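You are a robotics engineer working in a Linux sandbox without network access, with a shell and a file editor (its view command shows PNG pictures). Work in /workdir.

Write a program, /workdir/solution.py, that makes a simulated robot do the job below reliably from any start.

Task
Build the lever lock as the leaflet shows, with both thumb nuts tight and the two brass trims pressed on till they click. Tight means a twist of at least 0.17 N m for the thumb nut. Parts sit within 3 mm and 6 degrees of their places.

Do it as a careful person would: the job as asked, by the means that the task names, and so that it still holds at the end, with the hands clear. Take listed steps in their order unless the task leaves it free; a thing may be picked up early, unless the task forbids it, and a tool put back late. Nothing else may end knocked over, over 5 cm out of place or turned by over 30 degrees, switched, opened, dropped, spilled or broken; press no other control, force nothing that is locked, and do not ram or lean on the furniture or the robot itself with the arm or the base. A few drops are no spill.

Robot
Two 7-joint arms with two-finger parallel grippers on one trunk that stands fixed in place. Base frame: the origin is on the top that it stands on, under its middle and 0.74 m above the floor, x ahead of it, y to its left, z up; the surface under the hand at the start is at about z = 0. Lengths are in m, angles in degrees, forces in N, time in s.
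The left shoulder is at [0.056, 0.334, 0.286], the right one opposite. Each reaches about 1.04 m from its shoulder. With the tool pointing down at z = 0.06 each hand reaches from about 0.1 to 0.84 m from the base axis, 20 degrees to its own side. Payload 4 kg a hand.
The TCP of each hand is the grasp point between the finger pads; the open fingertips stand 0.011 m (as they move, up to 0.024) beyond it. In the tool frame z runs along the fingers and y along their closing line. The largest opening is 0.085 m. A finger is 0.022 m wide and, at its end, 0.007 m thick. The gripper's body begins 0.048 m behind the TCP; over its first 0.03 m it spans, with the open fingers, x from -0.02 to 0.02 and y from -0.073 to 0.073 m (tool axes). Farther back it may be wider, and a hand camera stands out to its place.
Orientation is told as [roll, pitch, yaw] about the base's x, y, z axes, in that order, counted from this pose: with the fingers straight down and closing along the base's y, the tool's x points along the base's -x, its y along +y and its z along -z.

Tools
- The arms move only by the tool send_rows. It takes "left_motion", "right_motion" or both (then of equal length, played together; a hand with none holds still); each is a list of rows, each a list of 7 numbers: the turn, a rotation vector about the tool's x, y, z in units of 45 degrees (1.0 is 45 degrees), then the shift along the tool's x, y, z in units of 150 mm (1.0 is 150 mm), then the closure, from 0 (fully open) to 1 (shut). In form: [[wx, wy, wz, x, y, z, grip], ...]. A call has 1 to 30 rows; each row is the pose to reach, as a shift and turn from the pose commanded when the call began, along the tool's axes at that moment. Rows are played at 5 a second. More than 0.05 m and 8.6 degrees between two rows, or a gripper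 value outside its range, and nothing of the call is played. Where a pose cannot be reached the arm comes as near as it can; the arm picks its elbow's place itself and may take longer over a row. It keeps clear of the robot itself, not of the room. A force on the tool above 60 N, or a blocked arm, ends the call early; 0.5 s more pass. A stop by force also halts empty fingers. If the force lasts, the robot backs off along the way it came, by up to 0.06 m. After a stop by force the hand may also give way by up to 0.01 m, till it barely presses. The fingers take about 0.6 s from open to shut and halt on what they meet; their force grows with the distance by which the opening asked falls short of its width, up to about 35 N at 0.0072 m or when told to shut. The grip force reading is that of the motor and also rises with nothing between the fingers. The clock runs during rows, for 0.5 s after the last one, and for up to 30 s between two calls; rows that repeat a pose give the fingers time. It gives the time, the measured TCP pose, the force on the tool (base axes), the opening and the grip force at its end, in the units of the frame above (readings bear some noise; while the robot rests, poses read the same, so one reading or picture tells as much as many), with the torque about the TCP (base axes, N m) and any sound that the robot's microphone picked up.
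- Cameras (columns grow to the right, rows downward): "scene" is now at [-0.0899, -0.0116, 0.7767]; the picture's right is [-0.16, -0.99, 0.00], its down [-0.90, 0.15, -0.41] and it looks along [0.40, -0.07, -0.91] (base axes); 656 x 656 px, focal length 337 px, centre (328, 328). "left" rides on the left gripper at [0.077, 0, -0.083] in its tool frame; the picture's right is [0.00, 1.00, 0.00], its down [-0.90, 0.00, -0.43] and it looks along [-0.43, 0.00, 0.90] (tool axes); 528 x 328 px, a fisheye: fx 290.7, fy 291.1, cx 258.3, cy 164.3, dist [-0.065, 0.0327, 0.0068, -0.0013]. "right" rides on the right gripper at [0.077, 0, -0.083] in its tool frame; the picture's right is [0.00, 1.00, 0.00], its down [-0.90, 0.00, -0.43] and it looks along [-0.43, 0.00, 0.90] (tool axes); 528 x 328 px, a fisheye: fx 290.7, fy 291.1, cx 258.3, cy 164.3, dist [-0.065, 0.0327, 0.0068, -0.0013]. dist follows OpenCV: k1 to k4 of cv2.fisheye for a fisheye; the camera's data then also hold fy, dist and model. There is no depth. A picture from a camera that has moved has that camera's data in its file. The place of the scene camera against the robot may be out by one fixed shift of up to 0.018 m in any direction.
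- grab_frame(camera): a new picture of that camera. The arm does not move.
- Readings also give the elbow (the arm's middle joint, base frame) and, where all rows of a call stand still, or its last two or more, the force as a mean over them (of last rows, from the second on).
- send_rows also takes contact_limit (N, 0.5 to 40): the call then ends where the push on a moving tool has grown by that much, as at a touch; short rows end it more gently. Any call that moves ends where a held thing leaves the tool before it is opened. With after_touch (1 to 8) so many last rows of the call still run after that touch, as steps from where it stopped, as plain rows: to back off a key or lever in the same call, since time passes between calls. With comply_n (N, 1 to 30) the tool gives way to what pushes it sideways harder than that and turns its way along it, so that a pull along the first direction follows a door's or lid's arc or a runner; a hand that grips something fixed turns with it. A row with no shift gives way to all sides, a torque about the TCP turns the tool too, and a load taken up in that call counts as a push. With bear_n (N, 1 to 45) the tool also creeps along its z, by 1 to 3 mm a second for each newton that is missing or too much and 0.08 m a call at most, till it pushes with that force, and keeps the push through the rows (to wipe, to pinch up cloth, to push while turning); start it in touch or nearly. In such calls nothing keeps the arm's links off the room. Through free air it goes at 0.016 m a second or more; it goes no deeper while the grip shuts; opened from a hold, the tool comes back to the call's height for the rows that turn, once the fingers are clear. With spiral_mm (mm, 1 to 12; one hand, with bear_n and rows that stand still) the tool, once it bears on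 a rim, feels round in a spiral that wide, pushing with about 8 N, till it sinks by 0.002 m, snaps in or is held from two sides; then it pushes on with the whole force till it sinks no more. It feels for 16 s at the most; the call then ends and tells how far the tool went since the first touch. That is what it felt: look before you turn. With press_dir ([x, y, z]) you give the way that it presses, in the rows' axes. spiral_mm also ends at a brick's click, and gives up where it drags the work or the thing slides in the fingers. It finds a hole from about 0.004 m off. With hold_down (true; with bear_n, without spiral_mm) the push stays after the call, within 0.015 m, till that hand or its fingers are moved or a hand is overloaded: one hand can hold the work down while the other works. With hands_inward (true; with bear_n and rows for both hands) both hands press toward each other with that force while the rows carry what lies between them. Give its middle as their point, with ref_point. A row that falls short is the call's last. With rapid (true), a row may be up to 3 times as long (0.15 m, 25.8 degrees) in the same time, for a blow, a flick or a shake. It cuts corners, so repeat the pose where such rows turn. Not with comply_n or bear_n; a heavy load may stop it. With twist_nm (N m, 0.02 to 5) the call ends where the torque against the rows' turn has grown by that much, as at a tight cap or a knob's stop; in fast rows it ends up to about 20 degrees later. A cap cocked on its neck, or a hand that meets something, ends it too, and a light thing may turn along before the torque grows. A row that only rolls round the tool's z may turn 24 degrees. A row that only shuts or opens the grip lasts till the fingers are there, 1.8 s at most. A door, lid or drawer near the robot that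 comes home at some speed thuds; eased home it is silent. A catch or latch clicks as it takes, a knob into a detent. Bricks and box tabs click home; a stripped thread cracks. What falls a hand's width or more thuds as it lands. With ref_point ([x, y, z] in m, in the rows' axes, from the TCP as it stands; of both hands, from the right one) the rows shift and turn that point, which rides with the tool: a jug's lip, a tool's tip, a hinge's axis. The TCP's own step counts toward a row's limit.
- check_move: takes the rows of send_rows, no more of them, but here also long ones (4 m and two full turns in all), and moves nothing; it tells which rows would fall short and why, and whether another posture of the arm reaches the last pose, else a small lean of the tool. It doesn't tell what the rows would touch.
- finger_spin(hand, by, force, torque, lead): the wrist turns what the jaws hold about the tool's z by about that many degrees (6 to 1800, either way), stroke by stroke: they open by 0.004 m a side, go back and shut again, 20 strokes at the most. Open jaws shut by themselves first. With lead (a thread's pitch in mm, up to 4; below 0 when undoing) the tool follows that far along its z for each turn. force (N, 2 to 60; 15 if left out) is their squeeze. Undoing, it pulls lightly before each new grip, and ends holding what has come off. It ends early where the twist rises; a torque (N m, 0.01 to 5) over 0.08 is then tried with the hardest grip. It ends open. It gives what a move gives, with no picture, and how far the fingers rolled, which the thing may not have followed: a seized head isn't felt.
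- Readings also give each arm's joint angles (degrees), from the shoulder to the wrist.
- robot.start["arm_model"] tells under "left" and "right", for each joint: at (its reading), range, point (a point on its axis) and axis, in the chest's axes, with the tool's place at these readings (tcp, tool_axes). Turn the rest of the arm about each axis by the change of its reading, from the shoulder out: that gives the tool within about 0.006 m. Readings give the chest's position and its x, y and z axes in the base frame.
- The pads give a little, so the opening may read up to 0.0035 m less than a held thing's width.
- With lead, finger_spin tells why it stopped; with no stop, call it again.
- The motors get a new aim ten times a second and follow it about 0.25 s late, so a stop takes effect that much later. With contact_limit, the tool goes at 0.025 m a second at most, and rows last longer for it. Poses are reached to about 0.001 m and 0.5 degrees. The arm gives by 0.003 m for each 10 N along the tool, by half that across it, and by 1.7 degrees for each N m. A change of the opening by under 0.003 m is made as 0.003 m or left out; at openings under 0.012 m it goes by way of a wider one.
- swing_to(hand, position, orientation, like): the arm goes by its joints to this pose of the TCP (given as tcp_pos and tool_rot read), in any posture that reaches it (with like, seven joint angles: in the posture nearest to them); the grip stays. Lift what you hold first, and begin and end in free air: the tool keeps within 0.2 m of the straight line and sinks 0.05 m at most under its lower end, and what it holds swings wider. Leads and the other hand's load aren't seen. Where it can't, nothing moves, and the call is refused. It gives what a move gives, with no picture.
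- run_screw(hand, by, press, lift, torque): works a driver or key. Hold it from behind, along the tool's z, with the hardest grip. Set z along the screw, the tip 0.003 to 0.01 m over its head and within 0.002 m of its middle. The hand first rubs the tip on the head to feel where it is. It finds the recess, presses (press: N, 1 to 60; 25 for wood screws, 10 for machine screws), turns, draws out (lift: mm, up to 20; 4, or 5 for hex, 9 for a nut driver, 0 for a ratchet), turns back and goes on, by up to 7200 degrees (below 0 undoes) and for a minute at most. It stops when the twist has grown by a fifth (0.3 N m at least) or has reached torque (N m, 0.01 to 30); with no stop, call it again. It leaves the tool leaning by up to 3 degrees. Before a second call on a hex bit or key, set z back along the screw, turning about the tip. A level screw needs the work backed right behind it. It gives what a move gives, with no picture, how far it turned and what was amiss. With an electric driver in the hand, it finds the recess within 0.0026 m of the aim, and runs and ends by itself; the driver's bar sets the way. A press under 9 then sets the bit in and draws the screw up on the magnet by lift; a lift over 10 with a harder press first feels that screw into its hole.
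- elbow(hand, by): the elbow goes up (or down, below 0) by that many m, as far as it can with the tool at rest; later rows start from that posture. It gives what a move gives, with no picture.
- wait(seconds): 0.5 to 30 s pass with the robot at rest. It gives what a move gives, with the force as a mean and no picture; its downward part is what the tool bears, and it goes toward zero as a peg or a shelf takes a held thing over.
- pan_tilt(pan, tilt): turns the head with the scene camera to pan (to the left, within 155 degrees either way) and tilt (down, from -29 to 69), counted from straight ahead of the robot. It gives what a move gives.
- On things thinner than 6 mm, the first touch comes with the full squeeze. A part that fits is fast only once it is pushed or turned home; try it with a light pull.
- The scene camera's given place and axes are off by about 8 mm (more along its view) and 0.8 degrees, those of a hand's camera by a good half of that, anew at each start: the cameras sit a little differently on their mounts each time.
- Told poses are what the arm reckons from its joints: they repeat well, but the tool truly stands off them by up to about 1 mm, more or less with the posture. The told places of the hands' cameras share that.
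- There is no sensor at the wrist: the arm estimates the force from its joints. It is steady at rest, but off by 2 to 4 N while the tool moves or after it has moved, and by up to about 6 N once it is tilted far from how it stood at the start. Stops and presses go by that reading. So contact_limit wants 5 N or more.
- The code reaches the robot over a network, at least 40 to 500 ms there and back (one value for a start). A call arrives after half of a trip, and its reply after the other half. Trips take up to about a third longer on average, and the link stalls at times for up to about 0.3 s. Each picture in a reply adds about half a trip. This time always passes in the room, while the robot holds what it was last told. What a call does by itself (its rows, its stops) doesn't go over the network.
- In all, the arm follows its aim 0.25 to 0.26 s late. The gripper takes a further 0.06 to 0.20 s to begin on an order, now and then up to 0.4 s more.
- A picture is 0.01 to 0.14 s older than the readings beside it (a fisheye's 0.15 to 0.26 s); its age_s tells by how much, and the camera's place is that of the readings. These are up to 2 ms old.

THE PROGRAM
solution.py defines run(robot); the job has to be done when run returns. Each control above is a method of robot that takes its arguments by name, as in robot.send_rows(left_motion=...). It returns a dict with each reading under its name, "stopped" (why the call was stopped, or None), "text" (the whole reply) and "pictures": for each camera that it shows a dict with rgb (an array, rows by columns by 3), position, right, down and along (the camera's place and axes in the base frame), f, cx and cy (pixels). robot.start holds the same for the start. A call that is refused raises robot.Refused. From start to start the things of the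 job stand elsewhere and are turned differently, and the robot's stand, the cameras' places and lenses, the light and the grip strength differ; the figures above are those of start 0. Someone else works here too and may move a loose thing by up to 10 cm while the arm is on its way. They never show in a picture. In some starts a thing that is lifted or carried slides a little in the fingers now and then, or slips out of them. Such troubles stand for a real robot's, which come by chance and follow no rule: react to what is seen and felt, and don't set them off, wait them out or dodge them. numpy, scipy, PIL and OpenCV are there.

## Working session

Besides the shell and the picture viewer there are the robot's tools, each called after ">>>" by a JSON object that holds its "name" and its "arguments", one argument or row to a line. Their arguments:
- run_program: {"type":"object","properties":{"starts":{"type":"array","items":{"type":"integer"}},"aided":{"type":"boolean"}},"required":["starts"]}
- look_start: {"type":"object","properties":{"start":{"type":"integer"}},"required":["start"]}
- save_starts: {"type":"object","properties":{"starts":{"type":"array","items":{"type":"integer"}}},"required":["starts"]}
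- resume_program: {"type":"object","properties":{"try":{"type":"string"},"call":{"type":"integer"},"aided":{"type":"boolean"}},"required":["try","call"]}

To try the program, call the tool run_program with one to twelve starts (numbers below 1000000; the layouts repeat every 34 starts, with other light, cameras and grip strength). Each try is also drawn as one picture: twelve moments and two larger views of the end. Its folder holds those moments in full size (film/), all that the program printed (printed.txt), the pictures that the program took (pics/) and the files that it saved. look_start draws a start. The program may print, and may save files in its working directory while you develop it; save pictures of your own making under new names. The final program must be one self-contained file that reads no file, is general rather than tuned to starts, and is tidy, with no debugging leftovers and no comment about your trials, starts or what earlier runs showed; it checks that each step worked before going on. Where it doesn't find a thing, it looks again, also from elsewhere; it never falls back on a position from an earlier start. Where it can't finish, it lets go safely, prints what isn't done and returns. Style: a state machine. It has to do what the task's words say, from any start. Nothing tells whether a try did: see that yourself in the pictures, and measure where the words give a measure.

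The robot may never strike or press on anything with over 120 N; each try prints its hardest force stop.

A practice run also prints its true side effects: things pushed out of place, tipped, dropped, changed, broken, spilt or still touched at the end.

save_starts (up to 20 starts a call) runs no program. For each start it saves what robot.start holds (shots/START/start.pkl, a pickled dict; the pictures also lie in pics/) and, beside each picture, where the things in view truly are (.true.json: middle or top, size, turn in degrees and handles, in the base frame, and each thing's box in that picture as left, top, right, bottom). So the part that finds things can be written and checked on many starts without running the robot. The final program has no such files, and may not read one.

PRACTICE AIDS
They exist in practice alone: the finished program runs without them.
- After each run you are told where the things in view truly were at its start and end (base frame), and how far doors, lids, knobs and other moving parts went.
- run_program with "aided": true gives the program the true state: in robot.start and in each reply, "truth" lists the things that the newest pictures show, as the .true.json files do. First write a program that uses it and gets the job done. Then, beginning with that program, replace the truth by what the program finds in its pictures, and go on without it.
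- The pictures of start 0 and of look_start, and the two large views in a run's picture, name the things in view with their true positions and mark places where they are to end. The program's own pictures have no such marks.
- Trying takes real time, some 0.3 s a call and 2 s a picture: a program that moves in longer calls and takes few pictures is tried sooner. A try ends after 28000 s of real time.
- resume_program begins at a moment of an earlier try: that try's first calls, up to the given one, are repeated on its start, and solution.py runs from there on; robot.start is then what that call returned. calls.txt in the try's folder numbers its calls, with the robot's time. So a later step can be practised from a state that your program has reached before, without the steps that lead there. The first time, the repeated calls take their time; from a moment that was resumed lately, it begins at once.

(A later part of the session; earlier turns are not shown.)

```bash
cd /workdir && cat src/50_limb.py src/60_arm.py src/65_views.py
```

```text
# ----------------------------------------------------------------------------------------------
# The arms' kinematics, and routes that keep clear of the workplace and the robot
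# ----------------------------------------------------------------------------------------------

class Trouble(Exception):
    """A step did not go as planned."""


class NoWay(Trouble):
    """No safe motion was found; nothing has been touched."""


class Slipped(Trouble):
    """The part is no longer between the fingers."""


class Stuck(Exception):
    """The job cannot be finished."""


def tool_at(point, yaw, lean=0.0):
    """A tool pose that points down; a positive lean tips the wrist toward the hand's camera."""
    return planar(*point, yaw) @ turn(y=-lean) @ DOWN


def between(start, end, share):
    pose = start @ turn(*rotation_vector(inverse(start) @ end) * share)
    pose[:3, 3] = start[:3, 3] + (end[:3, 3] - start[:3, 3]) * share
    return pose


def zyz(rotation, flipped):
    """Three angles about z, y and z again; `flipped` picks the set whose middle angle is negative."""
    r, sign = rotation, -1 if flipped else 1
    return np.degrees([np.arctan2(sign * r[1, 2], sign * r[0, 2]), sign * np.arccos(np.clip(r[2, 2], -1, 1)),
                       np.arctan2(sign * r[2, 1], -sign * r[2, 0])])


class Limb:
    """One arm's joints, from the model that the robot tells."""

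    def __init__(self, model, chest):
        self.points, self.axes = (np.array(model["point"]) + chest) * 1000, unit(np.array(model["axis"]))
        self.at, self.limit = np.array(model["at"]), np.array(model["range"])[:, 1]
        self.tool = shift(*(np.array(model["tcp"]) + chest) * 1000)
        self.tool[:3, :3] = Rotation.from_matrix(np.array(model["tool_axes"]).T).as_matrix()
        sign = -np.sign(self.axes[0, 2])
        self.signs = np.array([-sign, 1, sign, 1, sign, 1, sign])
        self.shoulder = np.r_[self.points[0, :2], self.points[1, 2]]
        self.upper = abs((self.points[3] - self.points[1]) @ self.axes[2])
        self.fore = abs((self.points[5] - self.points[3]) @ self.axes[4])
        self.hand = abs((self.tool[:3, 3] - self.points[5]) @ self.axes[6])

    def frames(self, joints):
        """Each joint's point and axis, and the tool's pose."""
        motion, points, axes = np.eye(4), [], []
        for point, axis, angle in zip(self.points, self.axes, joints - self.at):
            points.append(apply(motion, point))
            axes.append(motion[:3, :3] @ axis)
            step = turn(*axis * angle)
            step[:3, 3] = point - step[:3, :3] @ point
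            motion = motion @ step
        return np.array(points), np.array(axes), motion @ self.tool

    def bearing(self, point):
        return float(np.degrees(np.arctan2(*(point[:2] - self.shoulder[:2])[::-1])))

    def bend(self, tool):
        """The elbow's angle for this tool pose; 0 or 180 where it is out of reach."""
        span = length(tool[:3, 3] - self.hand * tool[:3, 2] - self.shoulder)
        cosine = (span ** 2 - self.upper ** 2 - self.fore ** 2) / (2 * self.upper * self.fore)
        return float(np.degrees(np.arccos(np.clip(cosine, -1, 1))))

    def sketch(self, tool, swivel=0.0, flipped=False):
        """Rough joint angles for the pose, with the elbow swung aside by `swivel` from straight up."""
        bend = self.bend(tool)
        way = unit(tool[:3, 3] - self.hand * tool[:3, 2] - self.shoulder)
        up = turn(*way * swivel)[:3, :3] @ unit(UP - way * way[2])
        rise = np.arctan2(self.fore * np.sin(np.radians(bend)), self.upper + self.fore * np.cos(np.radians(bend)))
        z, y = np.cos(rise) * way + np.sin(rise) * up, np.cross(up, way)
        upper = np.c_[np.cross(y, z), y, z]
        shoulder = min(zyz(upper, False), zyz(upper, True), key=lambda angles: abs(angles[2]))
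        wrist = zyz((upper @ turn(y=bend)[:3, :3]).T @ (tool @ turn(z=180))[:3, :3], flipped)
        return np.r_[shoulder, bend, wrist] * self.signs

    def solve(self, joints, tool):
        """The joint angles next to the given ones that reach the pose."""
        for _ in range(3):
            points, axes, now = self.frames(joints)
            slopes = np.r_[np.radians(np.cross(axes, now[:3, 3] - points)).T, 5 * axes.T]
            error = np.r_[tool[:3, 3] - now[:3, 3], 5 * rotation_vector(tool @ inverse(now))]
            joints = joints + slopes.T @ np.linalg.solve(slopes @ slopes.T + 0.01 * np.eye(6), error)
        return joints

    def easy(self, joints):
        """Whether the posture keeps away from the joints' ends and from a straight elbow or wrist."""
        within = np.all(np.abs(joints) <= self.limit - (10, 5, 10, 2.5, 10, 5, 12))
        return bool(within and joints[3] >= 22 and abs(joints[5]) >= 14)


# Balls (x, y, z, radius) round the hand, in the tool's axes; the last five stand for the wide open fingers.
HAND_BALLS = np.array([(0, 0, -260, 48), (0, 0, -210, 45), (0, 0, -160, 43), (0, 0, -115, 42),
                       (58, 22, -155, 30), (58, -22, -155, 30), (80, 0, -100, 22), (-42, 0, -102, 26),
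                       (0, 50, -75, 26), (0, -50, -75, 26), (0, 48, -15, 30), (0, -48, -15, 30), (0, 0, 0, 26)])
TRAVEL_HEIGHT = 110
LEAFLET_FOOT, LEAFLET_SLOPE, LEAFLET_TOP, WALL = 242, np.radians(30), 262, 440


def hand_balls(tool, load=NO_LOAD):
    balls = np.r_[HAND_BALLS, load]
    return np.c_[apply(tool, balls[:, :3]), balls[:, 3]]


def arm_balls(limb, joints, load=NO_LOAD):
    """Balls round the upper arm (the first seven), the forearm (the next five), the hand and its load."""
    points, _, tool = limb.frames(joints)
    return np.r_[np.c_[np.linspace(points[1], points[3], 7), np.full(7, 58)],
                 np.c_[np.linspace(points[3], points[5], 6)[1:], np.full(5, 54)], hand_balls(tool, load)]


def ball_gap(first, second):
    return float((cdist(first[:, :3], second[:, :3]) - first[:, 3:] - second[:, 3]).min())


def raised(tool, load=NO_LOAD, height=TRAVEL_HEIGHT + 4):
    """The pose straight above this one from which hand and load pass over all that lies on the bench."""
    balls = hand_balls(tool, load)
    return shift(z=max(0.0, height - (balls[:, 2] - balls[:, 3]).min())) @ tool


def corner(*gaps):
    """The distance from a corner, given the distances from its faces."""
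    return length(np.maximum(np.stack(gaps, -1), 0)) + np.minimum(np.max(gaps, 0), 0)


class Room:
    """What stands round the case (wall, leaflets, the neighbours' kits) and the robot's fixed parts."""

    def __init__(self, case, limbs):
        self.back = inverse(case)
        self.posts = [((0, 0), 24, 900), ((0, 0), 49, 45), ((0, 0), 36, 100), *((limb.shoulder[:2], 50, 335) for limb in limbs)]

    def workplace(self, points):
        """Each point's distance from the workplace's fixed things."""
        x, y, z = np.moveaxis(apply(self.back, points), -1, 0)
        before = (LEAFLET_FOOT - y) * np.cos(LEAFLET_SLOPE) + z * np.sin(LEAFLET_SLOPE)
        beside = np.min([np.abs(x - 2) - 218, 425 - x, x + 620], 0)
        leaflets = corner(np.maximum(before, z - LEAFLET_TOP), beside)
        return np.min([WALL - y, leaflets, corner(410 - x, z - 50), corner(x + 560, z - 130)], 0)

    def robot(self, points):
        """Each point's distance from the arms' feet and from the trunk with its plate and leaning mast."""
        x, y, z = np.moveaxis(points, -1, 0)
        plate = corner(np.abs(x + 19) - 92, np.abs(y) - 27, np.abs(z - 100) - 7)
        mast = corner(np.hypot(x + 0.28 * (z - 106), y) - 22, 100 - z)
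        return np.min([plate, mast, *(corner(length(points[..., :2] - place) - radius, z - top)
                                      for place, radius, top in self.posts)], 0)

    def clearance(self, points):
        """The least distance of these points from the room and the robot's fixed parts as they rise."""
        points = points + np.array([0, 50, 100])[:, None, None] * UP
        return min(self.workplace(points).min(), self.robot(points).min() - 3)

    def in_sight(self, eye, points, balls):
        """Which points are hidden from the eye neither by the room nor by the robot."""
        rays = np.linspace(points, eye, 30)[1:-5]
        gaps = [self.robot(rays), self.workplace(rays), *(length(rays - ball[:3]) - ball[3] for ball in balls)]
        return np.min(gaps, (0, 1)) > 0

    def gap(self, balls):
        """An arm's least distance from the room, the robot's fixed parts and itself."""
        centres, radii = balls[:, :3], balls[:, 3]
        return min((self.workplace(centres) - radii).min(), (self.robot(centres[3:]) - radii[3:]).min(),
                   ball_gap(balls[:5], balls[12:]))

    def stance(self, limb, tools, roomy=False):
        """Postures along the tool poses, taken one after the other; None if there are no easy, clear ones.

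        If `roomy`, there must be space to spare, even for wide open fingers."""
        gap, balls = (20, slice(None)) if roomy else (4, slice(-5))
        for swivel, flipped in itertools.product((0, 12, -12, 25, -25, 40, -40), (False, True)):
            if not all(limb.easy(limb.sketch(tool, swivel, flipped)) for tool in (tools[-1], tools[0])):
                continue
            path = [limb.solve(limb.sketch(tools[0], swivel, flipped), tools[0])]
            for start, end in zip(tools, tools[1:]):
                path += [limb.solve(path[-1], between(start, end, 0.5))]
                path += [limb.solve(path[-1], end)]
            if all(limb.easy(joints) and self.gap(arm_balls(limb, joints)[balls]) >= gap for joints in path):
                return path
        return None

    def route(self, limb, start, goal, load=NO_LOAD, other=None):
        """Postures to swing through from start to goal, and the balls swept; None if there is no way."""
        def gap(balls):
            return min(self.gap(balls), np.inf if other is None else ball_gap(balls, other) - 20,
                       (balls[:, 2] - balls[:, 3]).min() - TRAVEL_HEIGHT + 20)

        ends = [gap(arm_balls(limb, joints, load)) - 2 for joints in (start, goal)]
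        for stops in sorted(self._detours(limb, start, goal), key=lambda way: np.abs(np.diff(way, axis=0)).max(1).sum()):
            legs = [np.linspace(a, b, int(np.abs(b - a).max() / 5) + 3) for a, b in zip(stops, stops[1:])]
            swept = []
            for joints in np.concatenate(legs):
                swept.append(arm_balls(limb, joints, load))
                nearness = [length(joints - end) / 3 for end in (start, goal)]
                if gap(swept[-1]) < min(15, *np.add(ends, nearness)):
                    break
            else:
                return [joints for a, b in zip(stops, stops[1:]) for joints in self._hops(limb, a, b)], np.concatenate(swept)
        return None

    @staticmethod
    def tucked(limb, joints, radius, height):
        """The posture with the hand upright at this radius and height, facing the way that these joints do."""
        bearing = np.radians(limb.bearing(limb.frames(joints)[0][5]))
        point = [*limb.shoulder[:2] + radius * np.array([np.cos(bearing), np.sin(bearing)]), height]
        return np.r_[limb.sketch(tool_at(point, 0))[:6], joints[6]]

    def _detours(self, limb, start, goal):
        yield [start, goal]
        radii = [length(limb.frames(joints)[0][5, :2] - limb.shoulder[:2]) for joints in (start, goal)]
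        for radius, height in itertools.product((None, 420, 300, 220, 170), (200, 340)):
            a, b = (self.tucked(limb, joints, radius or min(own, 620), height) for joints, own in zip((start, goal), radii))
            yield from ([start, (a + b) / 2, goal], [start, a, goal], [start, b, goal], [start, a, b, goal])

    def _hops(self, limb, start, goal):
        """Splits a swing until the tool keeps near the straight line and hardly tilts in each part."""
        middle = (start + goal) / 2
        a, b, c = (limb.frames(joints)[2][:3, 3] for joints in (start, middle, goal))
        if length(b - (a + c) / 2) < 120 and b[2] > min(a[2], c[2]) - 25:
            return [goal]
        return self._hops(limb, start, middle) + self._hops(limb, middle, goal)


# ----------------------------------------------------------------------------------------------
# The robot's controls
# ----------------------------------------------------------------------------------------------

class Arm:
    def __init__(self, cell, side):
        self.cell, self.side = cell, side
        self.limb = Limb(cell.reading["arm_model"][side], np.array(cell.reading["chest position"]))
        self.aim, self.asked_opening = self.tool, WIDE
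        self.mount, self.frames = CAMERA_MOUNT, []
        self.load, self.gripped = NO_LOAD, None
        self.lens = self.picture(cell.reading["pictures"][side])

    def read(self, name):
        return np.array(self.cell.reading[f"{self.side}_{name}"], float)

    @property
    def tool(self):
        pose = shift(*self.read("tcp_pos") * 1000)
        pose[:3, :3] = Rotation.from_euler("xyz", self.read("tool_rot"), degrees=True).as_matrix()
        return pose @ DOWN

    @property
    def opening(self):
        return float(self.read("width")) * 1000

    @property
    def joints(self):
        return self.read("joint angles")

    @property
    def balls(self):
        return arm_balls(self.limb, self.joints, self.load)

    def play(self, poses, opening=None, **options):
        """Plays one row for each pose; tells why the call was stopped, if it was."""
        if opening is not None:
            self.asked_opening = opening
        closure = float(np.clip(1 - self.asked_opening / WIDE, 0, 1))
        steps = [inverse(self.aim) @ pose for pose in poses]
        rows = [[*(rotation_vector(step) / 45).tolist(), *(step[:3, 3] / 150).tolist(), closure] for step in steps]
        reply = self.cell.call("send_rows", **{f"{self.side}_motion": rows}, **options)
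        astray = length(self.tool[:3, 3] - poses[-1][:3, 3]) > 15
        if reply["stopped"] and "row's line" in reply["stopped"]:
            way = poses[-1][:3, 3] - self.aim[:3, 3]
            self.aim = between(self.aim, poses[-1], (self.tool[:3, 3] - self.aim[:3, 3]) @ way / (way @ way + 1e-9))
        else:
            self.aim = self.tool if reply["stopped"] or astray else poses[-1]
        self.check_grip(reply)
        return reply["stopped"]

    def check_grip(self, reply):
        if self.gripped and ("left the tool" in (reply["stopped"] or "") or self.opening < self.gripped - 3.5):
            self.load, self.gripped = NO_LOAD, None
            raise Slipped(f"it slipped out of the {self.side} hand")

    def move(self, target, opening=None, step=45.0, rest=0, **options):
        """Goes straight to the target, `step` mm a row."""
        start, change = self.aim, inverse(self.aim) @ target
        count = int(max(length(change[:3, 3]) / step, length(rotation_vector(change)) / 8)) + 1
        poses = [between(start, target, (row + 1) / count) for row in range(count)] + [target] * rest
        for first in range(0, len(poses), 30):
            stopped = self.play(poses[first:first + 30], opening, **options)
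            if stopped:
                return stopped
        return None

    def feel(self, target, step=1.2):
        """Goes gently toward the target, until something stops it twice."""
        for _ in range(2):
            if not self.move(target, step=step, contact_limit=6) or length(self.aim[:3, 3] - target[:3, 3]) < 1.5:
                return

    def open(self, opening=WIDE):
        self.load, self.gripped = NO_LOAD, None
        if opening != self.asked_opening:
            self.play([self.aim] * 3, opening)

    def close_on(self, width):
        """Shuts the fingers; tells whether they met something of this width."""
        self.play([self.aim] * 3, 0)
        return abs(self.opening - width + 0.5) < 2.5

    def swing(self, joints, tool=None):
        tool = self.limb.frames(joints)[2] if tool is None else tool
        angles = Rotation.from_matrix((tool @ DOWN)[:3, :3]).as_euler("xyz", degrees=True)
        reply = self.cell.call("swing_to", hand=self.side, position=(tool[:3, 3] / 1000).tolist(),
                               orientation=angles.tolist(), like=joints.tolist())
        self.aim = self.tool if reply["stopped"] else tool
        self.check_grip(reply)
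        if reply["stopped"]:
            raise Trouble(f"the {self.side} arm was stopped on its way: {reply['stopped']}")

    def rise(self):
        above = raised(self.aim, self.load)
        if above[2, 3] > self.aim[2, 3] + 3:
            self.move(above, step=25)

    def picture(self, frame):
        """The frame as a picture from this hand; the first ones with open fingers also place the camera."""
        if self.opening > WIDE - 0.6 and len(self.frames) < 8:
            mount, worth = measure_mount([*self.frames, frame], self.mount if self.frames else None)
            if worth > 0.62:
                self.mount, self.frames = mount, [*self.frames, frame]
        picture = Picture(frame, self.side, self.tool, self.opening)
        picture.pose = self.tool @ self.mount
        return picture

    def look(self):
        time.sleep(0.3)
        picture = self.picture(self.cell.call("grab_frame", camera=self.side)["pictures"][self.side])
        picture.balls = np.r_[self.balls[:12], self.cell.other(self).balls]
        return picture


class Cell:
    """The robot with both arms, in its room."""

    def __init__(self, robot):
        self.robot, self.reading = robot, robot.start
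        self.arms = [Arm(self, side) for side in ("left", "right")]
        self.room, self.sounds = None, []

    def call(self, name, **arguments):
        try:
            reply = getattr(self.robot, name)(**arguments)
        except self.robot.Refused as refusal:
            raise NoWay(f"{name} was refused: {refusal}") from None
        if "left_tcp_pos" in reply:
            self.reading = reply
        self.sounds += [line[6:].strip() for line in reply["text"].splitlines() if line.startswith("heard:")]
        return reply

    def other(self, arm):
        return self.arms[arm is self.arms[0]]

    def travel(self, arm, tools, roomy=False):
        """Takes the hand to the first pose, in a posture from which it can go straight on to the others."""
        path = self.room.stance(arm.limb, tools, roomy)
        if path is None:
            raise NoWay(f"the {arm.side} hand does not reach there")
        arm.rise()
        route = self.room.route(arm.limb, arm.joints, path[0], arm.load)
        if route is None:
            raise NoWay(f"the {arm.side} hand finds no way there")
        stops, swept = route
        self.make_way(self.other(arm), np.concatenate([swept, *(arm_balls(arm.limb, joints) for joints in path)]))
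        for joints in stops[:-1]:
            arm.swing(joints)
        arm.swing(stops[-1], tools[0])

    def make_way(self, arm, swept):
        """Parks the arm clear of the swept balls, if it is among them."""
        enough = min(35, ball_gap(arm.balls[:1], swept) - 8)
        if ball_gap(arm.balls, swept) > enough:
            return
        arm.rise()
        spots = []
        for bearing, radius, height in itertools.product(range(-160, 161, 16), (200, 300, 420), (340, 460)):
            joints = self.room.tucked(arm.limb, np.r_[bearing, 20, 0, 90, 0, 70, arm.joints[6]], radius, height)
            balls = arm_balls(arm.limb, joints, arm.load)
            gap = ball_gap(balls, swept)
            if gap > enough and self.room.gap(balls) > 20:
                spots.append((np.abs(joints - arm.joints).max() - 0.4 * min(gap, 250), joints))
        for _, joints in sorted(spots, key=lambda spot: spot[0])[:20]:
            route = self.room.route(arm.limb, arm.joints, joints, arm.load, self.other(arm).balls)
            if route:
                for stop in route[0]:
                    arm.swing(stop)
                return
        raise NoWay(f"the {arm.side} arm cannot make way")


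# ----------------------------------------------------------------------------------------------
# Choosing views of the bench
# ----------------------------------------------------------------------------------------------

class Lookout:
    def __init__(self, cell):
        self.cell, self.clear, self.sight = cell, {}, None
        for arm in cell.arms:
            lens = arm.lens
            hidden = np.max([lens.silhouette(*finger) for finger in lens.fingers], 0)
            self.clear[arm] = cv2.erode(1 - hidden, np.ones((25, 25), np.uint8), borderValue=0).astype(bool)

    def framed(self, arm, tool, spots):
        """Which spots lie near enough, well inside the picture and beside the fingers."""
        local, clear = apply(inverse(tool @ arm.mount), spots), self.clear[arm]
        pixels = np.clip(arm.lens.pixels(local).astype(int), 0, np.array(clear.shape[::-1]) - 1)
        return clear[pixels[:, 1], pixels[:, 0]] & (length(local) < self.sight)

    def shown(self, arm, tool, joints, spots):
        """Which of those are hidden neither by the robot nor by a leaflet."""
        shown = self.framed(arm, tool, spots)
        balls = np.r_[arm_balls(arm.limb, joints)[:12], self.cell.other(arm).balls]
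        shown[shown] = self.cell.room.in_sight((tool @ arm.mount)[:3, 3], spots[shown], balls)
        return shown

    def views(self, spots, height, avoid=()):
        """Arms and tool poses that show the most spots for the least travel, best first."""
        cells = np.unique(np.round(spots[:, :2] / 90), axis=0) * 90
        options = []
        for arm, place, yaw, lean in itertools.product(self.cell.arms, cells, range(0, 360, 30), (-15, 10)):
            ahead = 77 - (height + 83) * np.tan(np.radians(15 + lean))
            tool = tool_at(apply(planar(*place, height, yaw), [ahead, 0, 0]), yaw, lean)
            joints = arm.limb.sketch(tool)
            eye = (tool @ arm.mount)[:3, 3]
            if 22 < joints[3] < 142 and all(length(eye - other) > 70 for other in avoid):
                cost = 1 + np.abs(joints - arm.joints).max() / 120 + 0.2 * (lean > 0)
                options.append((-self.framed(arm, tool, spots).sum() / cost, len(options), cost, arm, tool))
        heapq.heapify(options)
        while options and options[0][0] < 0:
            _, index, cost, arm, tool = heapq.heappop(options)
            if cost is None:
                yield arm, tool
                continue
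            path = self.cell.room.stance(arm.limb, [tool], roomy=True)
            if path:
                crowded = ball_gap(arm_balls(arm.limb, path[0]), self.cell.other(arm).balls) < 35
                count = (self.framed(arm, tool, spots) if crowded else self.shown(arm, tool, path[0], spots)).sum()
                heapq.heappush(options, (-count / (cost + crowded), index, None, arm, tool))

    def look(self, spots, height, avoid=(), sight=450):
        """Takes the best picture of the spots from within `sight` of them; gives it with the spots that it shows."""
        self.sight = sight
        for arm, tool in itertools.islice(self.views(spots, height, avoid), 12):
            try:
                self.cell.travel(arm, [tool], roomy=True)
            except NoWay:
                continue
            arm.open()
            return arm.look(), self.shown(arm, arm.tool, arm.joints, spots)
        raise NoWay("no camera gets a view of that place")
```

```bash
cd /workdir && cat dev/r_dev.py l.sh build.sh; ./build.sh dev/r_dev.py
```

```text
# ---- development harness ----
import pickle, glob, os, json, traceback
np.set_printoptions(precision=2,suppress=True,linewidth=200)
_G=dict(n=0,calls=0,pic=0,job=None,state='')
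_KINDS={K.name:K for K in [s[0] for s in STEPS]+BOARDS}
def _fmt(a):
    if isinstance(a,(float,np.floating)): return '%.2f'%a
    if isinstance(a,np.ndarray): return '['+' '.join('%.2f'%x for x in a.ravel())+']'
    return str(a)
def note(*a):
    with open('log.txt','a') as f: f.write('%d %.0fs '%(_G['calls'],_G.get('t',0))+' '.join(map(_fmt,a))+'\n')
def show(pic,items,s=3):
    im=cv2.resize(np.ascontiguousarray(pic.rgb[:,:,::-1]),None,fx=s,fy=s,interpolation=cv2.INTER_CUBIC)
    for k,(sh,T) in enumerate(items):
        idx,_=pic.visible(sh,T,[o for o in items if o[0] is not sh])
        for q in pic.project(apply(T,sh.points[idx]))*s+(s-1)/2:
            cv2.circle(im,tuple(np.round(q*16).astype(int)),9,[(0,255,0),(255,0,255),(0,0,255),(255,255,0)][k%4],-1,cv2.LINE_AA,4)
    cv2.imwrite('o%03d_%s.jpg'%(_G['pic'],_G['state']),cv2.rotate(im,cv2.ROTATE_180),[1,88])
class _P(pickle.Pickler):
    def persistent_id(self,o):
        if isinstance(o,Kind): return ('K',o.name)
        if o is _G['robot']: return ('R',)
        if isinstance(o,type) and globals().get(o.__name__) is o and o.__module__==Job.__module__: return ('T',o.__name__)
        if isinstance(o,Shape):
            for k,v in globals().items():
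                if v is o: return ('T',k)
            for k,v in _KINDS.items():
                if v.shape is o: return ('S',k)
    def reducer_override(self,o):
        if isinstance(o,Picture):
            d={k:v for k,v in vars(o).items() if k in('camera','tool','opening','fingers','rgb','focal','centre','fisheye','told','pose','balls')}
            d['tints']={}
            return object.__new__,(Picture,),d
        return NotImplemented
class _U(pickle.Unpickler):
    def persistent_load(self,p):
        return _KINDS[p[1]] if p[0]=='K' else _G['robot'] if p[0]=='R' else _KINDS[p[1]].shape if p[0]=='S' else globals()[p[1]]
Picture.image=functools.cached_property(lambda s:s.rgb.astype(np.float32)); Picture.image.__set_name__(Picture,'image')
def _dump(o,f):
    with open(f,'wb') as h: _P(h).dump(o)
def _load(f):
    with open(f,'rb') as h: return _U(h).load()
_call=Cell.call
def _logged(self,name,**k):
    try: r=_call(self,name,**k)
    finally: _G['calls']+=1
    _G['t']=r.get('time_s',_G.get('t',0)); _G['last']=r
    extra=[l for l in r.get('text','').split('\n') if not l.startswith(('left','right','time_s','chest','head pan','taken','stopped','strokes','fingers rolled'))]
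    if r.get('stopped') and 'as much as was asked' not in r['stopped'] or extra: note('!!',name,r.get('stopped'),extra)
    with open('text.txt','a') as f: f.write('#%d %s %s\n%s\n'%(_G['calls'],name,{a:b for a,b in k.items() if 'motion' not in a},r.get('text','')))
    return r
Cell.call=_logged
_play=Arm.play
def _played(self,poses,*a,**k):
    r=_play(self,poses,*a,**k)
    with open('aims.txt','a') as f: f.write(json.dumps([_G['calls'],self.side,bool(r),poses[-1].tolist(),self.tool.tolist(),self.joints.tolist(),self.read('ft_force').tolist()])+'\n')
    return r
Arm.play=_played
_look=Arm.look
def _saved(self):
    p=_look(self); _G['pic']+=1; _dump(p,'p%03d_%s.pkl'%(_G['pic'],_G['state'])); return p
Arm.look=_saved
def _key(r): return '%.4f_%.4f_%.1f'%(sum(r['left_tcp_pos']),sum(r['right_tcp_pos']),r['time_s'])
def _hook(job,state):
    _G['state']=state.__name__; _G['job']=job
    if _G.get('last') and job.bench:
        keep=job.cell.reading; job.cell.reading={k:v for k,v in keep.items() if k not in('pictures','truth')}
        os.makedirs('st',exist_ok=True); f='st/%s.pkl'%_key(keep)
        if not os.path.exists(f): _dump((job,state.__name__,_G['calls'],_G['pic']),f)
        job.cell.reading=keep
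    note('>>',state.__name__,len(job.bench.fitted) if job.bench else '')
def _wrap(name):
    f=getattr(Job,name)
    @functools.wraps(f)
    def g(self,*a):
        if _G.get('depth'): return f(self,*a)
        _hook(self,g); t0=time.process_time(); _G['depth']=1
        try:
            if STOP(self,name): return None
            return f(self,*a)
        except (Trouble,Stuck) as e: note('TROUBLE',name,e); raise
        finally:
            _G['depth']=0
            if time.process_time()-t0>8: note('cpu',time.process_time()-t0)
    setattr(Job,name,g)
def STOP(job,name): return False
_run=run
def run(robot):
    _G['robot']=robot
    for n in STATES: _wrap(n)
    try:
        if robot.start['time_s']>0.5:
            num=lambda k:np.array(list(map(float,k.split('_'))))*(100,100,1)
            f=min(sorted(glob.glob('/workdir/runs/*_%s/st/*.pkl'%os.getcwd().split('_')[-1]),reverse=True),key=lambda f:round(length(num(os.path.basename(f)[:-4])-num(_key(robot.start))),1))
            note('key',_key(robot.start))
            job,name,_G['calls'],_G['pic']=_load(f); job.cell.reading=robot.start; note('resumed',f)
            job.run(RESUME(job,name))
        else: _run(robot)
    except Exception: note(traceback.format_exc()); print(traceback.format_exc()[-600:])
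def RESUME(job,name): return getattr(job,name)
STATES='find_case survey seek choose approach grasp carry align insert screw press release inspect note_done recover set_down give_up finish'.split()
#!/bin/bash
# l.sh [run dir | n-th latest] : condensed log
d=${1:-$(ls -d /workdir/runs/* | tail -1)}; [ -d "$d" ] || d=$(ls -d /workdir/runs/$1* | tail -1)
echo $d; grep -v -e '>>' -e opened -e '^ *~' $d/log.txt | cut -c1-${W:-220}
#!/bin/bash
# build.sh [extra dev file] : concatenates src into solution.py
cat /workdir/src/[1-8]*.py "$@" > /workdir/solution.py
python -c "import ast,sys; ast.parse(open('/workdir/solution.py').read())" && wc -l /workdir/solution.py
2276 /workdir/solution.py
```

```bash
cd /workdir && cat src/30_pictures.py
```

```text
# ----------------------------------------------------------------------------------------------
# Pictures, and fitting shapes to their edges
# ----------------------------------------------------------------------------------------------

GAMMA = 2.2

# For each colour: the hue's middle and half-width, where saturation and brightness fade in and out,
# and the contrast with its surroundings that a thing of this colour shows.
COLOURS = {
    "brass": (57, 23, (0.04, 0.09, 2, 3), (25, 50, 300, 301), 0.22),
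    "orange": (11, 11, (0.25, 0.38, 2, 3), (70, 110, 300, 301), 0.3),
    "red": (1, 12, (0.5, 0.65, 2, 3), (50, 80, 300, 301), 0.1),
    "blue": (212, 14, (0.55, 0.72, 2, 3), (70, 100, 300, 301), 0.1),
    "yellow": (47, 11, (0.45, 0.65, 2, 3), (70, 110, 300, 301), 0.1),
    "green": (145, 22, (0.4, 0.6, 2, 3), (45, 70, 300, 301), 0.1),
    "purple": (280, 25, (0.3, 0.5, 2, 3), (45, 70, 300, 301), 0.1),
    "white": (0, 360, (-1, 0, 0.2, 0.33), (70, 110, 300, 301), 0.25),
    "steel": (0, 360, (-1, 0, 0.2, 0.36), (40, 70, 300, 301), 0.25),
    "black": (0, 360, (-1, 0, 2, 3), (-1, 0, 70, 110), 0.3),
    "coil": (0, 360, (-1, 0, 0.25, 0.42), (40, 70, 300, 301), 0.18),
}


class Picture:
    """One frame with its camera; `pose` is the camera's place as far as it is known."""

    def __init__(self, data, camera, tool=None, opening=WIDE):
        self.camera, self.tool, self.opening = camera, tool, opening
        self.fingers = [] if tool is None else [(FINGER, pose) for pose in finger_poses(tool, opening)]
        self.rgb = np.asarray(data["rgb"])
        self.image = self.rgb.astype(np.float32)
        self.focal = np.array([data["f"], data.get("fy", data["f"])], float)
        self.centre = np.array([data["cx"], data["cy"]], float)
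        self.fisheye = np.array(data["dist"], float) if data.get("model") == "fisheye" else None
        axes = np.array([data["right"], data["down"], data["along"]], float).T
        self.told = shift(*np.array(data["position"], float) * 1000)
        self.told[:3, :3] = Rotation.from_matrix(axes).as_matrix()
        self.pose = self.told.copy()
        self.balls, self.tints = NO_LOAD, {}

    @property
    def eye(self):
        return self.pose[:3, 3]

    @property
    def grain(self):
        """How many mm of the bench under the camera a pixel spans."""
        return self.eye[2] / self.focal[0]

    def _bend(self, angle):
        k, square = self.fisheye, angle * angle
        return 1 + square * (k[0] + square * (k[1] + square * (k[2] + square * k[3])))

    def pixels(self, local):
        """Pixels of points given in the camera's axes."""
        if self.fisheye is None:
            return local[..., :2] / np.maximum(local[..., 2:], 1e-3) * self.focal + self.centre
        off = length(local[..., :2]) + 1e-9
        angle = np.minimum(np.arctan2(off, local[..., 2]), 1.5)
        return local[..., :2] * (angle * self._bend(angle) / off)[..., None] * self.focal + self.centre

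    def project(self, points):
        return self.pixels(apply(inverse(self.pose), points))

    def inside(self, pixels, border=2):
        size = np.array(self.rgb.shape[1::-1])
        return np.all((pixels >= border) & (pixels <= size - 1 - border), -1)

    def sample(self, pixels):
        flat = pixels.reshape(-1, pixels.shape[-2], 2).astype(np.float32)
        colours = cv2.remap(self.image, flat, None, cv2.INTER_LINEAR, borderMode=cv2.BORDER_REPLICATE)
        return colours.reshape(*pixels.shape[:-1], 3)

    def visible(self, shape, pose, others=()):
        """Indices of the shape's edge points in plain sight, and which of them are outlines."""
        index, outline = shape.visible(apply(inverse(pose), self.eye))
        shown = self.shows(apply(pose, shape.points[index]), others)
        return index[shown], outline[shown]

    def shows(self, points, others=()):
        """Which points are in the picture and hidden neither by the fingers nor by the other shapes."""
        shown = self.inside(self.project(points), 3)
        shown[shown] = ~hidden_by((*self.fingers, *others), points[shown], self.eye)
        return shown

    def normals(self, points, tangents):
        pixels = self.project(points)
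        along = unit(self.project(points + 0.1 * tangents) - pixels)
        return pixels, np.c_[along[:, 1], -along[:, 0]]

    def edges_near(self, pixels, normals, reach):
        """For each pixel, the signed distance to the likeliest edge across it, and its strength."""
        half = int(2 * (2 * reach + 1.5))
        steps = np.arange(-half, half + 1) / 2
        line = pixels[:, None] + normals[:, None] * steps[:, None]
        side = np.c_[-normals[:, 1], normals[:, 0]][:, None]
        colours = (self.sample(line) + self.sample(line + side) + self.sample(line - side)) / 3
        light = 255 * (colours / 255) ** GAMMA
        slope = light[:, 2:] - light[:, :-2] + 0.5 * np.pad(light[:, 4:] - light[:, :-4], ((0, 0), (1, 1), (0, 0)))
        strength = length(slope) / 2
        before, here, after = strength[:, :-2], strength[:, 1:-1], strength[:, 2:]
        level = colours[:, 2:-2].max(2) + 10
        plain = here * np.sqrt(128 / (level + 20)) / (GAMMA * (level / 255) ** (GAMMA - 1))
        steps = steps[2:-2]
        worth = np.where((here >= before) & (here > after), plain, 0) * np.exp(-0.5 * (steps / reach) ** 2)
        pick = np.arange(len(pixels)), worth.argmax(1)
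        a, b, c = before[pick], here[pick], after[pick]
        offset = steps[pick[1]] + 0.25 * (a - c) / np.minimum(a - 2 * b + c, -1e-6)
        return offset, np.where(worth[pick] > 0, plain[pick], 0)

    def edge_field(self):
        """Each pixel's edge direction as a doubled angle, of length 0 (flat) to 1 (a clear edge)."""
        smooth = cv2.GaussianBlur(self.image, (0, 0), 0.6)
        gx, gy = (cv2.Sobel(smooth, cv2.CV_32F, *order, scale=0.125) for order in ((1, 0), (0, 1)))
        xx, yy, xy = (gx * gx).sum(2), (gy * gy).sum(2), (gx * gy).sum(2)
        faint = 0.3 * (smooth.max(2) + 30)
        return np.dstack([xx - yy, 2 * xy]) / (xx + yy + faint)[..., None]

    def tint(self, colour):
        """For each pixel, from 0 to 1, how well it fits a small thing of this colour."""
        if colour and colour not in self.tints:
            image = self._wires[0] if colour == "coil" else self._smooth
            hue, saturation, value = cv2.split(cv2.cvtColor(image, cv2.COLOR_RGB2HSV))
            middle, width, vivid, bright, stands_out = COLOURS[colour]
            wood = hue[(hue > 15) & (hue < 38) & (saturation > 0.25)]
            if colour == "brass":
                middle += (np.median(wood) if len(wood) > 0.03 * hue.size else 25) - 29
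            tint = np.clip(0.5 + (width - np.abs(wrap(hue - middle))) / 5, 0, 1)
            tint *= np.interp(saturation, vivid, (0, 1, 1, 0)) * np.interp(value, bright, (0, 1, 1, 0))
            contrast = np.interp((self._darkness if colour == "black" else self._contrast) / stands_out, (0.5, 1), (0, 1))
            if colour == "coil":
                contrast = np.maximum(self._wires[1], np.interp(self.grain, (0.7, 1), (0, 0.7)) * contrast)
            self.tints[colour] = (tint * contrast).astype(np.float32)
        return self.tints.get(colour)

    def _smooth(self):
        return cv2.GaussianBlur(self.image, (0, 0), 0.7)

    def _contrast(self):
        """How much each pixel differs from the most similar ground near it."""
        ground = np.log(cv2.medianBlur(self.rgb, 2 * min(int(38 / self.grain), 70) + 1) + np.float32(15))
        own, reach = np.log(self._smooth + 15), int(14 / self.grain)
        return np.min([length(own - np.roll(ground, step, (0, 1))) for step in itertools.product((-reach, reach), repeat=2)], 0)

    def _darkness(self):
        """How much darker each pixel is than the darker ground near it."""
        light = self._smooth.mean(2) + 15
        ground = percentile_filter(light[::8, ::8], 25, min(int(11 / self.grain), 20))
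        return np.log(cv2.resize(ground, light.shape[::-1]) / light)

    def _wires(self):
        """The colour of fine bright lines, and from 0 to 1 how clearly they alternate with dark ones."""
        reach = int(2.2 / self.grain + 0.9)
        kernel = cv2.getStructuringElement(cv2.MORPH_ELLIPSE, (2 * reach + 1, 2 * reach + 1))
        bright, dark = (cv2.morphologyEx(self.image, way, kernel) for way in (cv2.MORPH_CLOSE, cv2.MORPH_OPEN))
        above, below = (cv2.GaussianBlur(a.mean(2), (0, 0), 0.6 * reach) for a in (bright - self.image, self.image - dark))
        return bright, np.interp(np.minimum(above, below) / (self.image.mean(2) + 60), (0.018, 0.035), (0, 1))

    def levelled(self):
        """The picture as a coarser camera at the same place would take it looking straight down."""
        grain, half = 2.5, 160
        level = Picture({"rgb": np.zeros((2 * half, 2 * half, 3), np.uint8), "f": self.eye[2] / grain, "cx": half, "cy": half,
                         "right": (1, 0, 0), "down": (0, -1, 0), "along": -UP, "position": self.eye / 1000}, self.camera)
        pixels = self.project(level.on_plane(np.dstack(np.mgrid[:2 * half, :2 * half][::-1]).astype(float), 0))
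        level.image = self.sample(pixels)
        level.edge_field *= self.inside(pixels, 4)[..., None]
        return level

    def silhouette(self, shape, pose, corner=(0, 0), size=None):
        """A mask of the shape, in the whole picture or in a window of it."""
        mask = np.zeros(self.rgb.shape[:2] if size is None else size[::-1], np.uint8)
        for rings, hole in shape.solids:
            rings = np.round((self.project(apply(pose @ inverse(shape.drawn), rings)) - corner) * 16).astype(np.int32)
            if hole:
                cv2.fillPoly(mask, [rings[-1]], 0, shift=4)
                continue
            ahead = np.roll(rings, -1, 1)
            for polygon in (*rings, *np.stack([rings[:-1], ahead[:-1], ahead[1:], rings[1:]], 2).reshape(-1, 4, 2)):
                cv2.fillPoly(mask, [polygon], 1, shift=4)
        return mask

    def on_plane(self, pixels, z):
        """Where the rays through these pixels meet the level plane at height z."""
        rays = np.concatenate([(pixels - self.centre) / self.focal, np.ones_like(pixels[..., :1])], -1)
        if self.fisheye is not None:
            angle = bent = length(rays[..., :2]) + 1e-9
            for _ in range(6):
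                angle = bent / self._bend(angle)
            rays[..., 2] = bent / np.tan(angle)
        rays = rays @ self.pose[:3, :3].T
        return self.eye + rays * ((z - self.eye[2]) / np.minimum(rays[..., 2], -1e-3))[..., None]


def edge_equations(picture, shape, pose, frame, index, reach):
    """Normal equations for the small motion, in `frame`, that lays the shape's edges on the picture's."""
    points = apply(pose, shape.points[index])
    pixels, normals = picture.normals(points, shape.tangents[index] @ pose[:3, :3].T)
    offset, strength = picture.edges_near(pixels, normals, reach)
    weight = np.clip(strength / 15, 0, 1) ** 2 / (1 + (offset / (0.4 * reach)) ** 2) ** 2
    pull = np.sum((picture.project(points + 0.01 * frame[:3, :3].T[:, None]) - pixels) * normals, 2).T / 0.01
    slopes = np.c_[pull, np.radians(np.cross(apply(inverse(frame), points), pull))]
    weight *= min(1.0, 150 / len(index)) / (0.5 * reach) ** 2
    return slopes.T @ (slopes * weight[:, None]), slopes.T @ (weight * offset)


def fit(pictures, shape, pose, spread, frame=None, others=(), reaches=(3, 2, 1.4, 1, 1)):
    """Fits the pose to the pictures' edges; it may stray by about `spread` along and round the axes of `frame`."""
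    frame = shift(*pose[:3, 3]) if frame is None else frame
    prior = np.diag(1 / np.maximum(spread, 1e-3) ** 2)
    held, total = inverse(frame) @ pose, np.zeros(6)
    for count, reach in enumerate(reaches):
        if count % 3 == 0:
            shown = [picture.visible(shape, pose, others)[0] for picture in pictures]
        matrix, pull = prior.copy(), -prior @ total
        for picture, index in zip(pictures, shown):
            if len(index) > 5:
                more, harder = edge_equations(picture, shape, pose, frame @ shift(*total[:3]), index, reach)
                matrix, pull = matrix + more, pull + harder
        total += np.linalg.solve(matrix, pull)
        pose = frame @ nudge(total) @ held
    return pose


def agreement(picture, shape, pose, others=()):
    """The share of the shape's visible edges that the picture bears out; 0 if too few are in sight."""
    index, outline = picture.visible(shape, pose, others)
    if len(index) < 12:
        return 0.0
    pixels, normals = picture.normals(apply(pose, shape.points[index]), shape.tangents[index] @ pose[:3, :3].T)
    offset, strength = picture.edges_near(pixels, normals, 1.0)
    good = np.clip(strength / 12, 0, 1) * np.exp(-0.5 * (offset / 0.7) ** 2)
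    return float(np.average(good, weights=np.where(outline, 1.0, 0.4)))


def doubled(normals):
    return np.c_[normals[:, 0] ** 2 - normals[:, 1] ** 2, 2 * normals[:, 0] * normals[:, 1]]


def match(picture, shape, poses, radius, tint=None):
    """Slides the shape in each pose over the picture, by up to `radius` mm; gives scores and poses, best first.

    `tint` tells for each pixel, from 0 to 1, how well it fits the shape's colour."""
    layers = picture.edge_field if tint is None else np.dstack([picture.edge_field, tint])
    found = []
    for pose in poses:
        eye = apply(inverse(pose), picture.eye)
        index, outline = shape.visible(eye)
        pixels, normals = picture.normals(apply(pose, shape.points[index]), shape.tangents[index] @ pose[:3, :3].T)
        middle = apply(pose, shape.points.mean(0))
        scale = picture.focal[0] / length(middle - picture.eye)
        slide, rim = int(radius * scale) + 1, max(2, int(2.5 * scale))
        corner = np.floor(pixels.min(0)).astype(int) - rim - 1
        size = np.ceil(pixels.max(0)).astype(int) - corner + rim + 2
        if size.max() > 2 * layers.shape[1]:
            continue
        weights = np.where(outline, 1.0, 0.4)
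        template = np.zeros((size[1], size[0], layers.shape[2]), np.float32)
        cells = np.round(pixels - corner).astype(int)
        np.add.at(template[..., :2], (cells[:, 1], cells[:, 0]), doubled(normals) * (weights / weights.sum())[:, None])
        if tint is not None:
            body = picture.silhouette(shape, pose, corner, size)
            around = cv2.dilate(body, np.ones((2 * rim + 1, 2 * rim + 1), np.uint8)) - body
            template[..., 2] = 0.7 * body / body.sum() - 0.5 * around / around.sum()
        origin = np.float32([[1, 0, slide - corner[0]], [0, 1, slide - corner[1]]])
        window = cv2.warpAffine(layers, origin, tuple(map(int, size + 2 * slide)), flags=cv2.INTER_NEAREST)
        _, score, _, best = cv2.minMaxLoc(cv2.matchTemplate(window, template, cv2.TM_CCORR))
        moved = picture.on_plane(picture.project(middle) + best - slide, middle[2])
        found.append((score, shift(*(moved - middle)) @ pose))
    return sorted(found, key=lambda item: -item[0])


def slides(picture, shape, pose, frame):
    """The likeliest poses of a held thing that may have slid along the pads and turned between them."""
    index, outline = picture.visible(shape, pose)
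    if len(index) < 12:
        return []
    index, outline = (column[::len(index) // 200 + 1] for column in (index, outline))
    steps = np.arange(-12, 13) * 0.75
    shifts = np.array(list(itertools.product(steps, [0], steps)))
    found = []
    for angle in range(-24, 25, 3):
        turned = frame @ turn(y=angle) @ inverse(frame) @ pose
        points = apply(turned, shape.points[index])
        _, normals = picture.normals(points, shape.tangents[index] @ turned[:3, :3].T)
        pixels = picture.project(points + (shifts @ frame[:3, :3].T)[:, None]).astype(np.float32)
        field = cv2.remap(picture.edge_field, pixels, None, cv2.INTER_LINEAR)
        scores = np.average(np.sum(field * doubled(normals), 2), 1, np.where(outline, 1.0, 0.4))
        found.append((scores.max(), shift(*frame[:3, :3] @ shifts[scores.argmax()]) @ turned))
    return [pose for _, pose in sorted(found, key=lambda item: -item[0])[:3]]


def measure_mount(frames, guess=None):
    """The hand camera's place in the tool's axes, from frames that show the wide open pads; and the fit's worth."""
    pictures = [Picture(frame, "hand") for frame in frames]
    camera = DOWN @ CAMERA_MOUNT
    for picture in pictures:
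        picture.pose = camera
    if guess is None:
        grid = itertools.product((-6, -2, 2, 6), (-6, -2, 2, 6), range(-15, 16, 2))
        starts = [tool for _, tool in match(pictures[0], PADS, [shift(*camera[:3, :3] @ p) @ DOWN for p in grid], 3)[:5]]
    else:
        starts = [camera @ inverse(guess)]
    fits = []
    for tool in starts:
        roots = [(PAD_ROOTS, tool)]
        tool = fit(pictures, PADS, tool, [5, 5, 5, 1, 1, 1], others=roots, reaches=(3, 2, 2, 1.4, 1, 1, 1, 1, 1))
        fits.append((np.mean([agreement(picture, PADS, tool, roots) for picture in pictures]), tool))
    worth, tool = max(fits, key=lambda item: item[0])
    return inverse(tool) @ camera, worth
```

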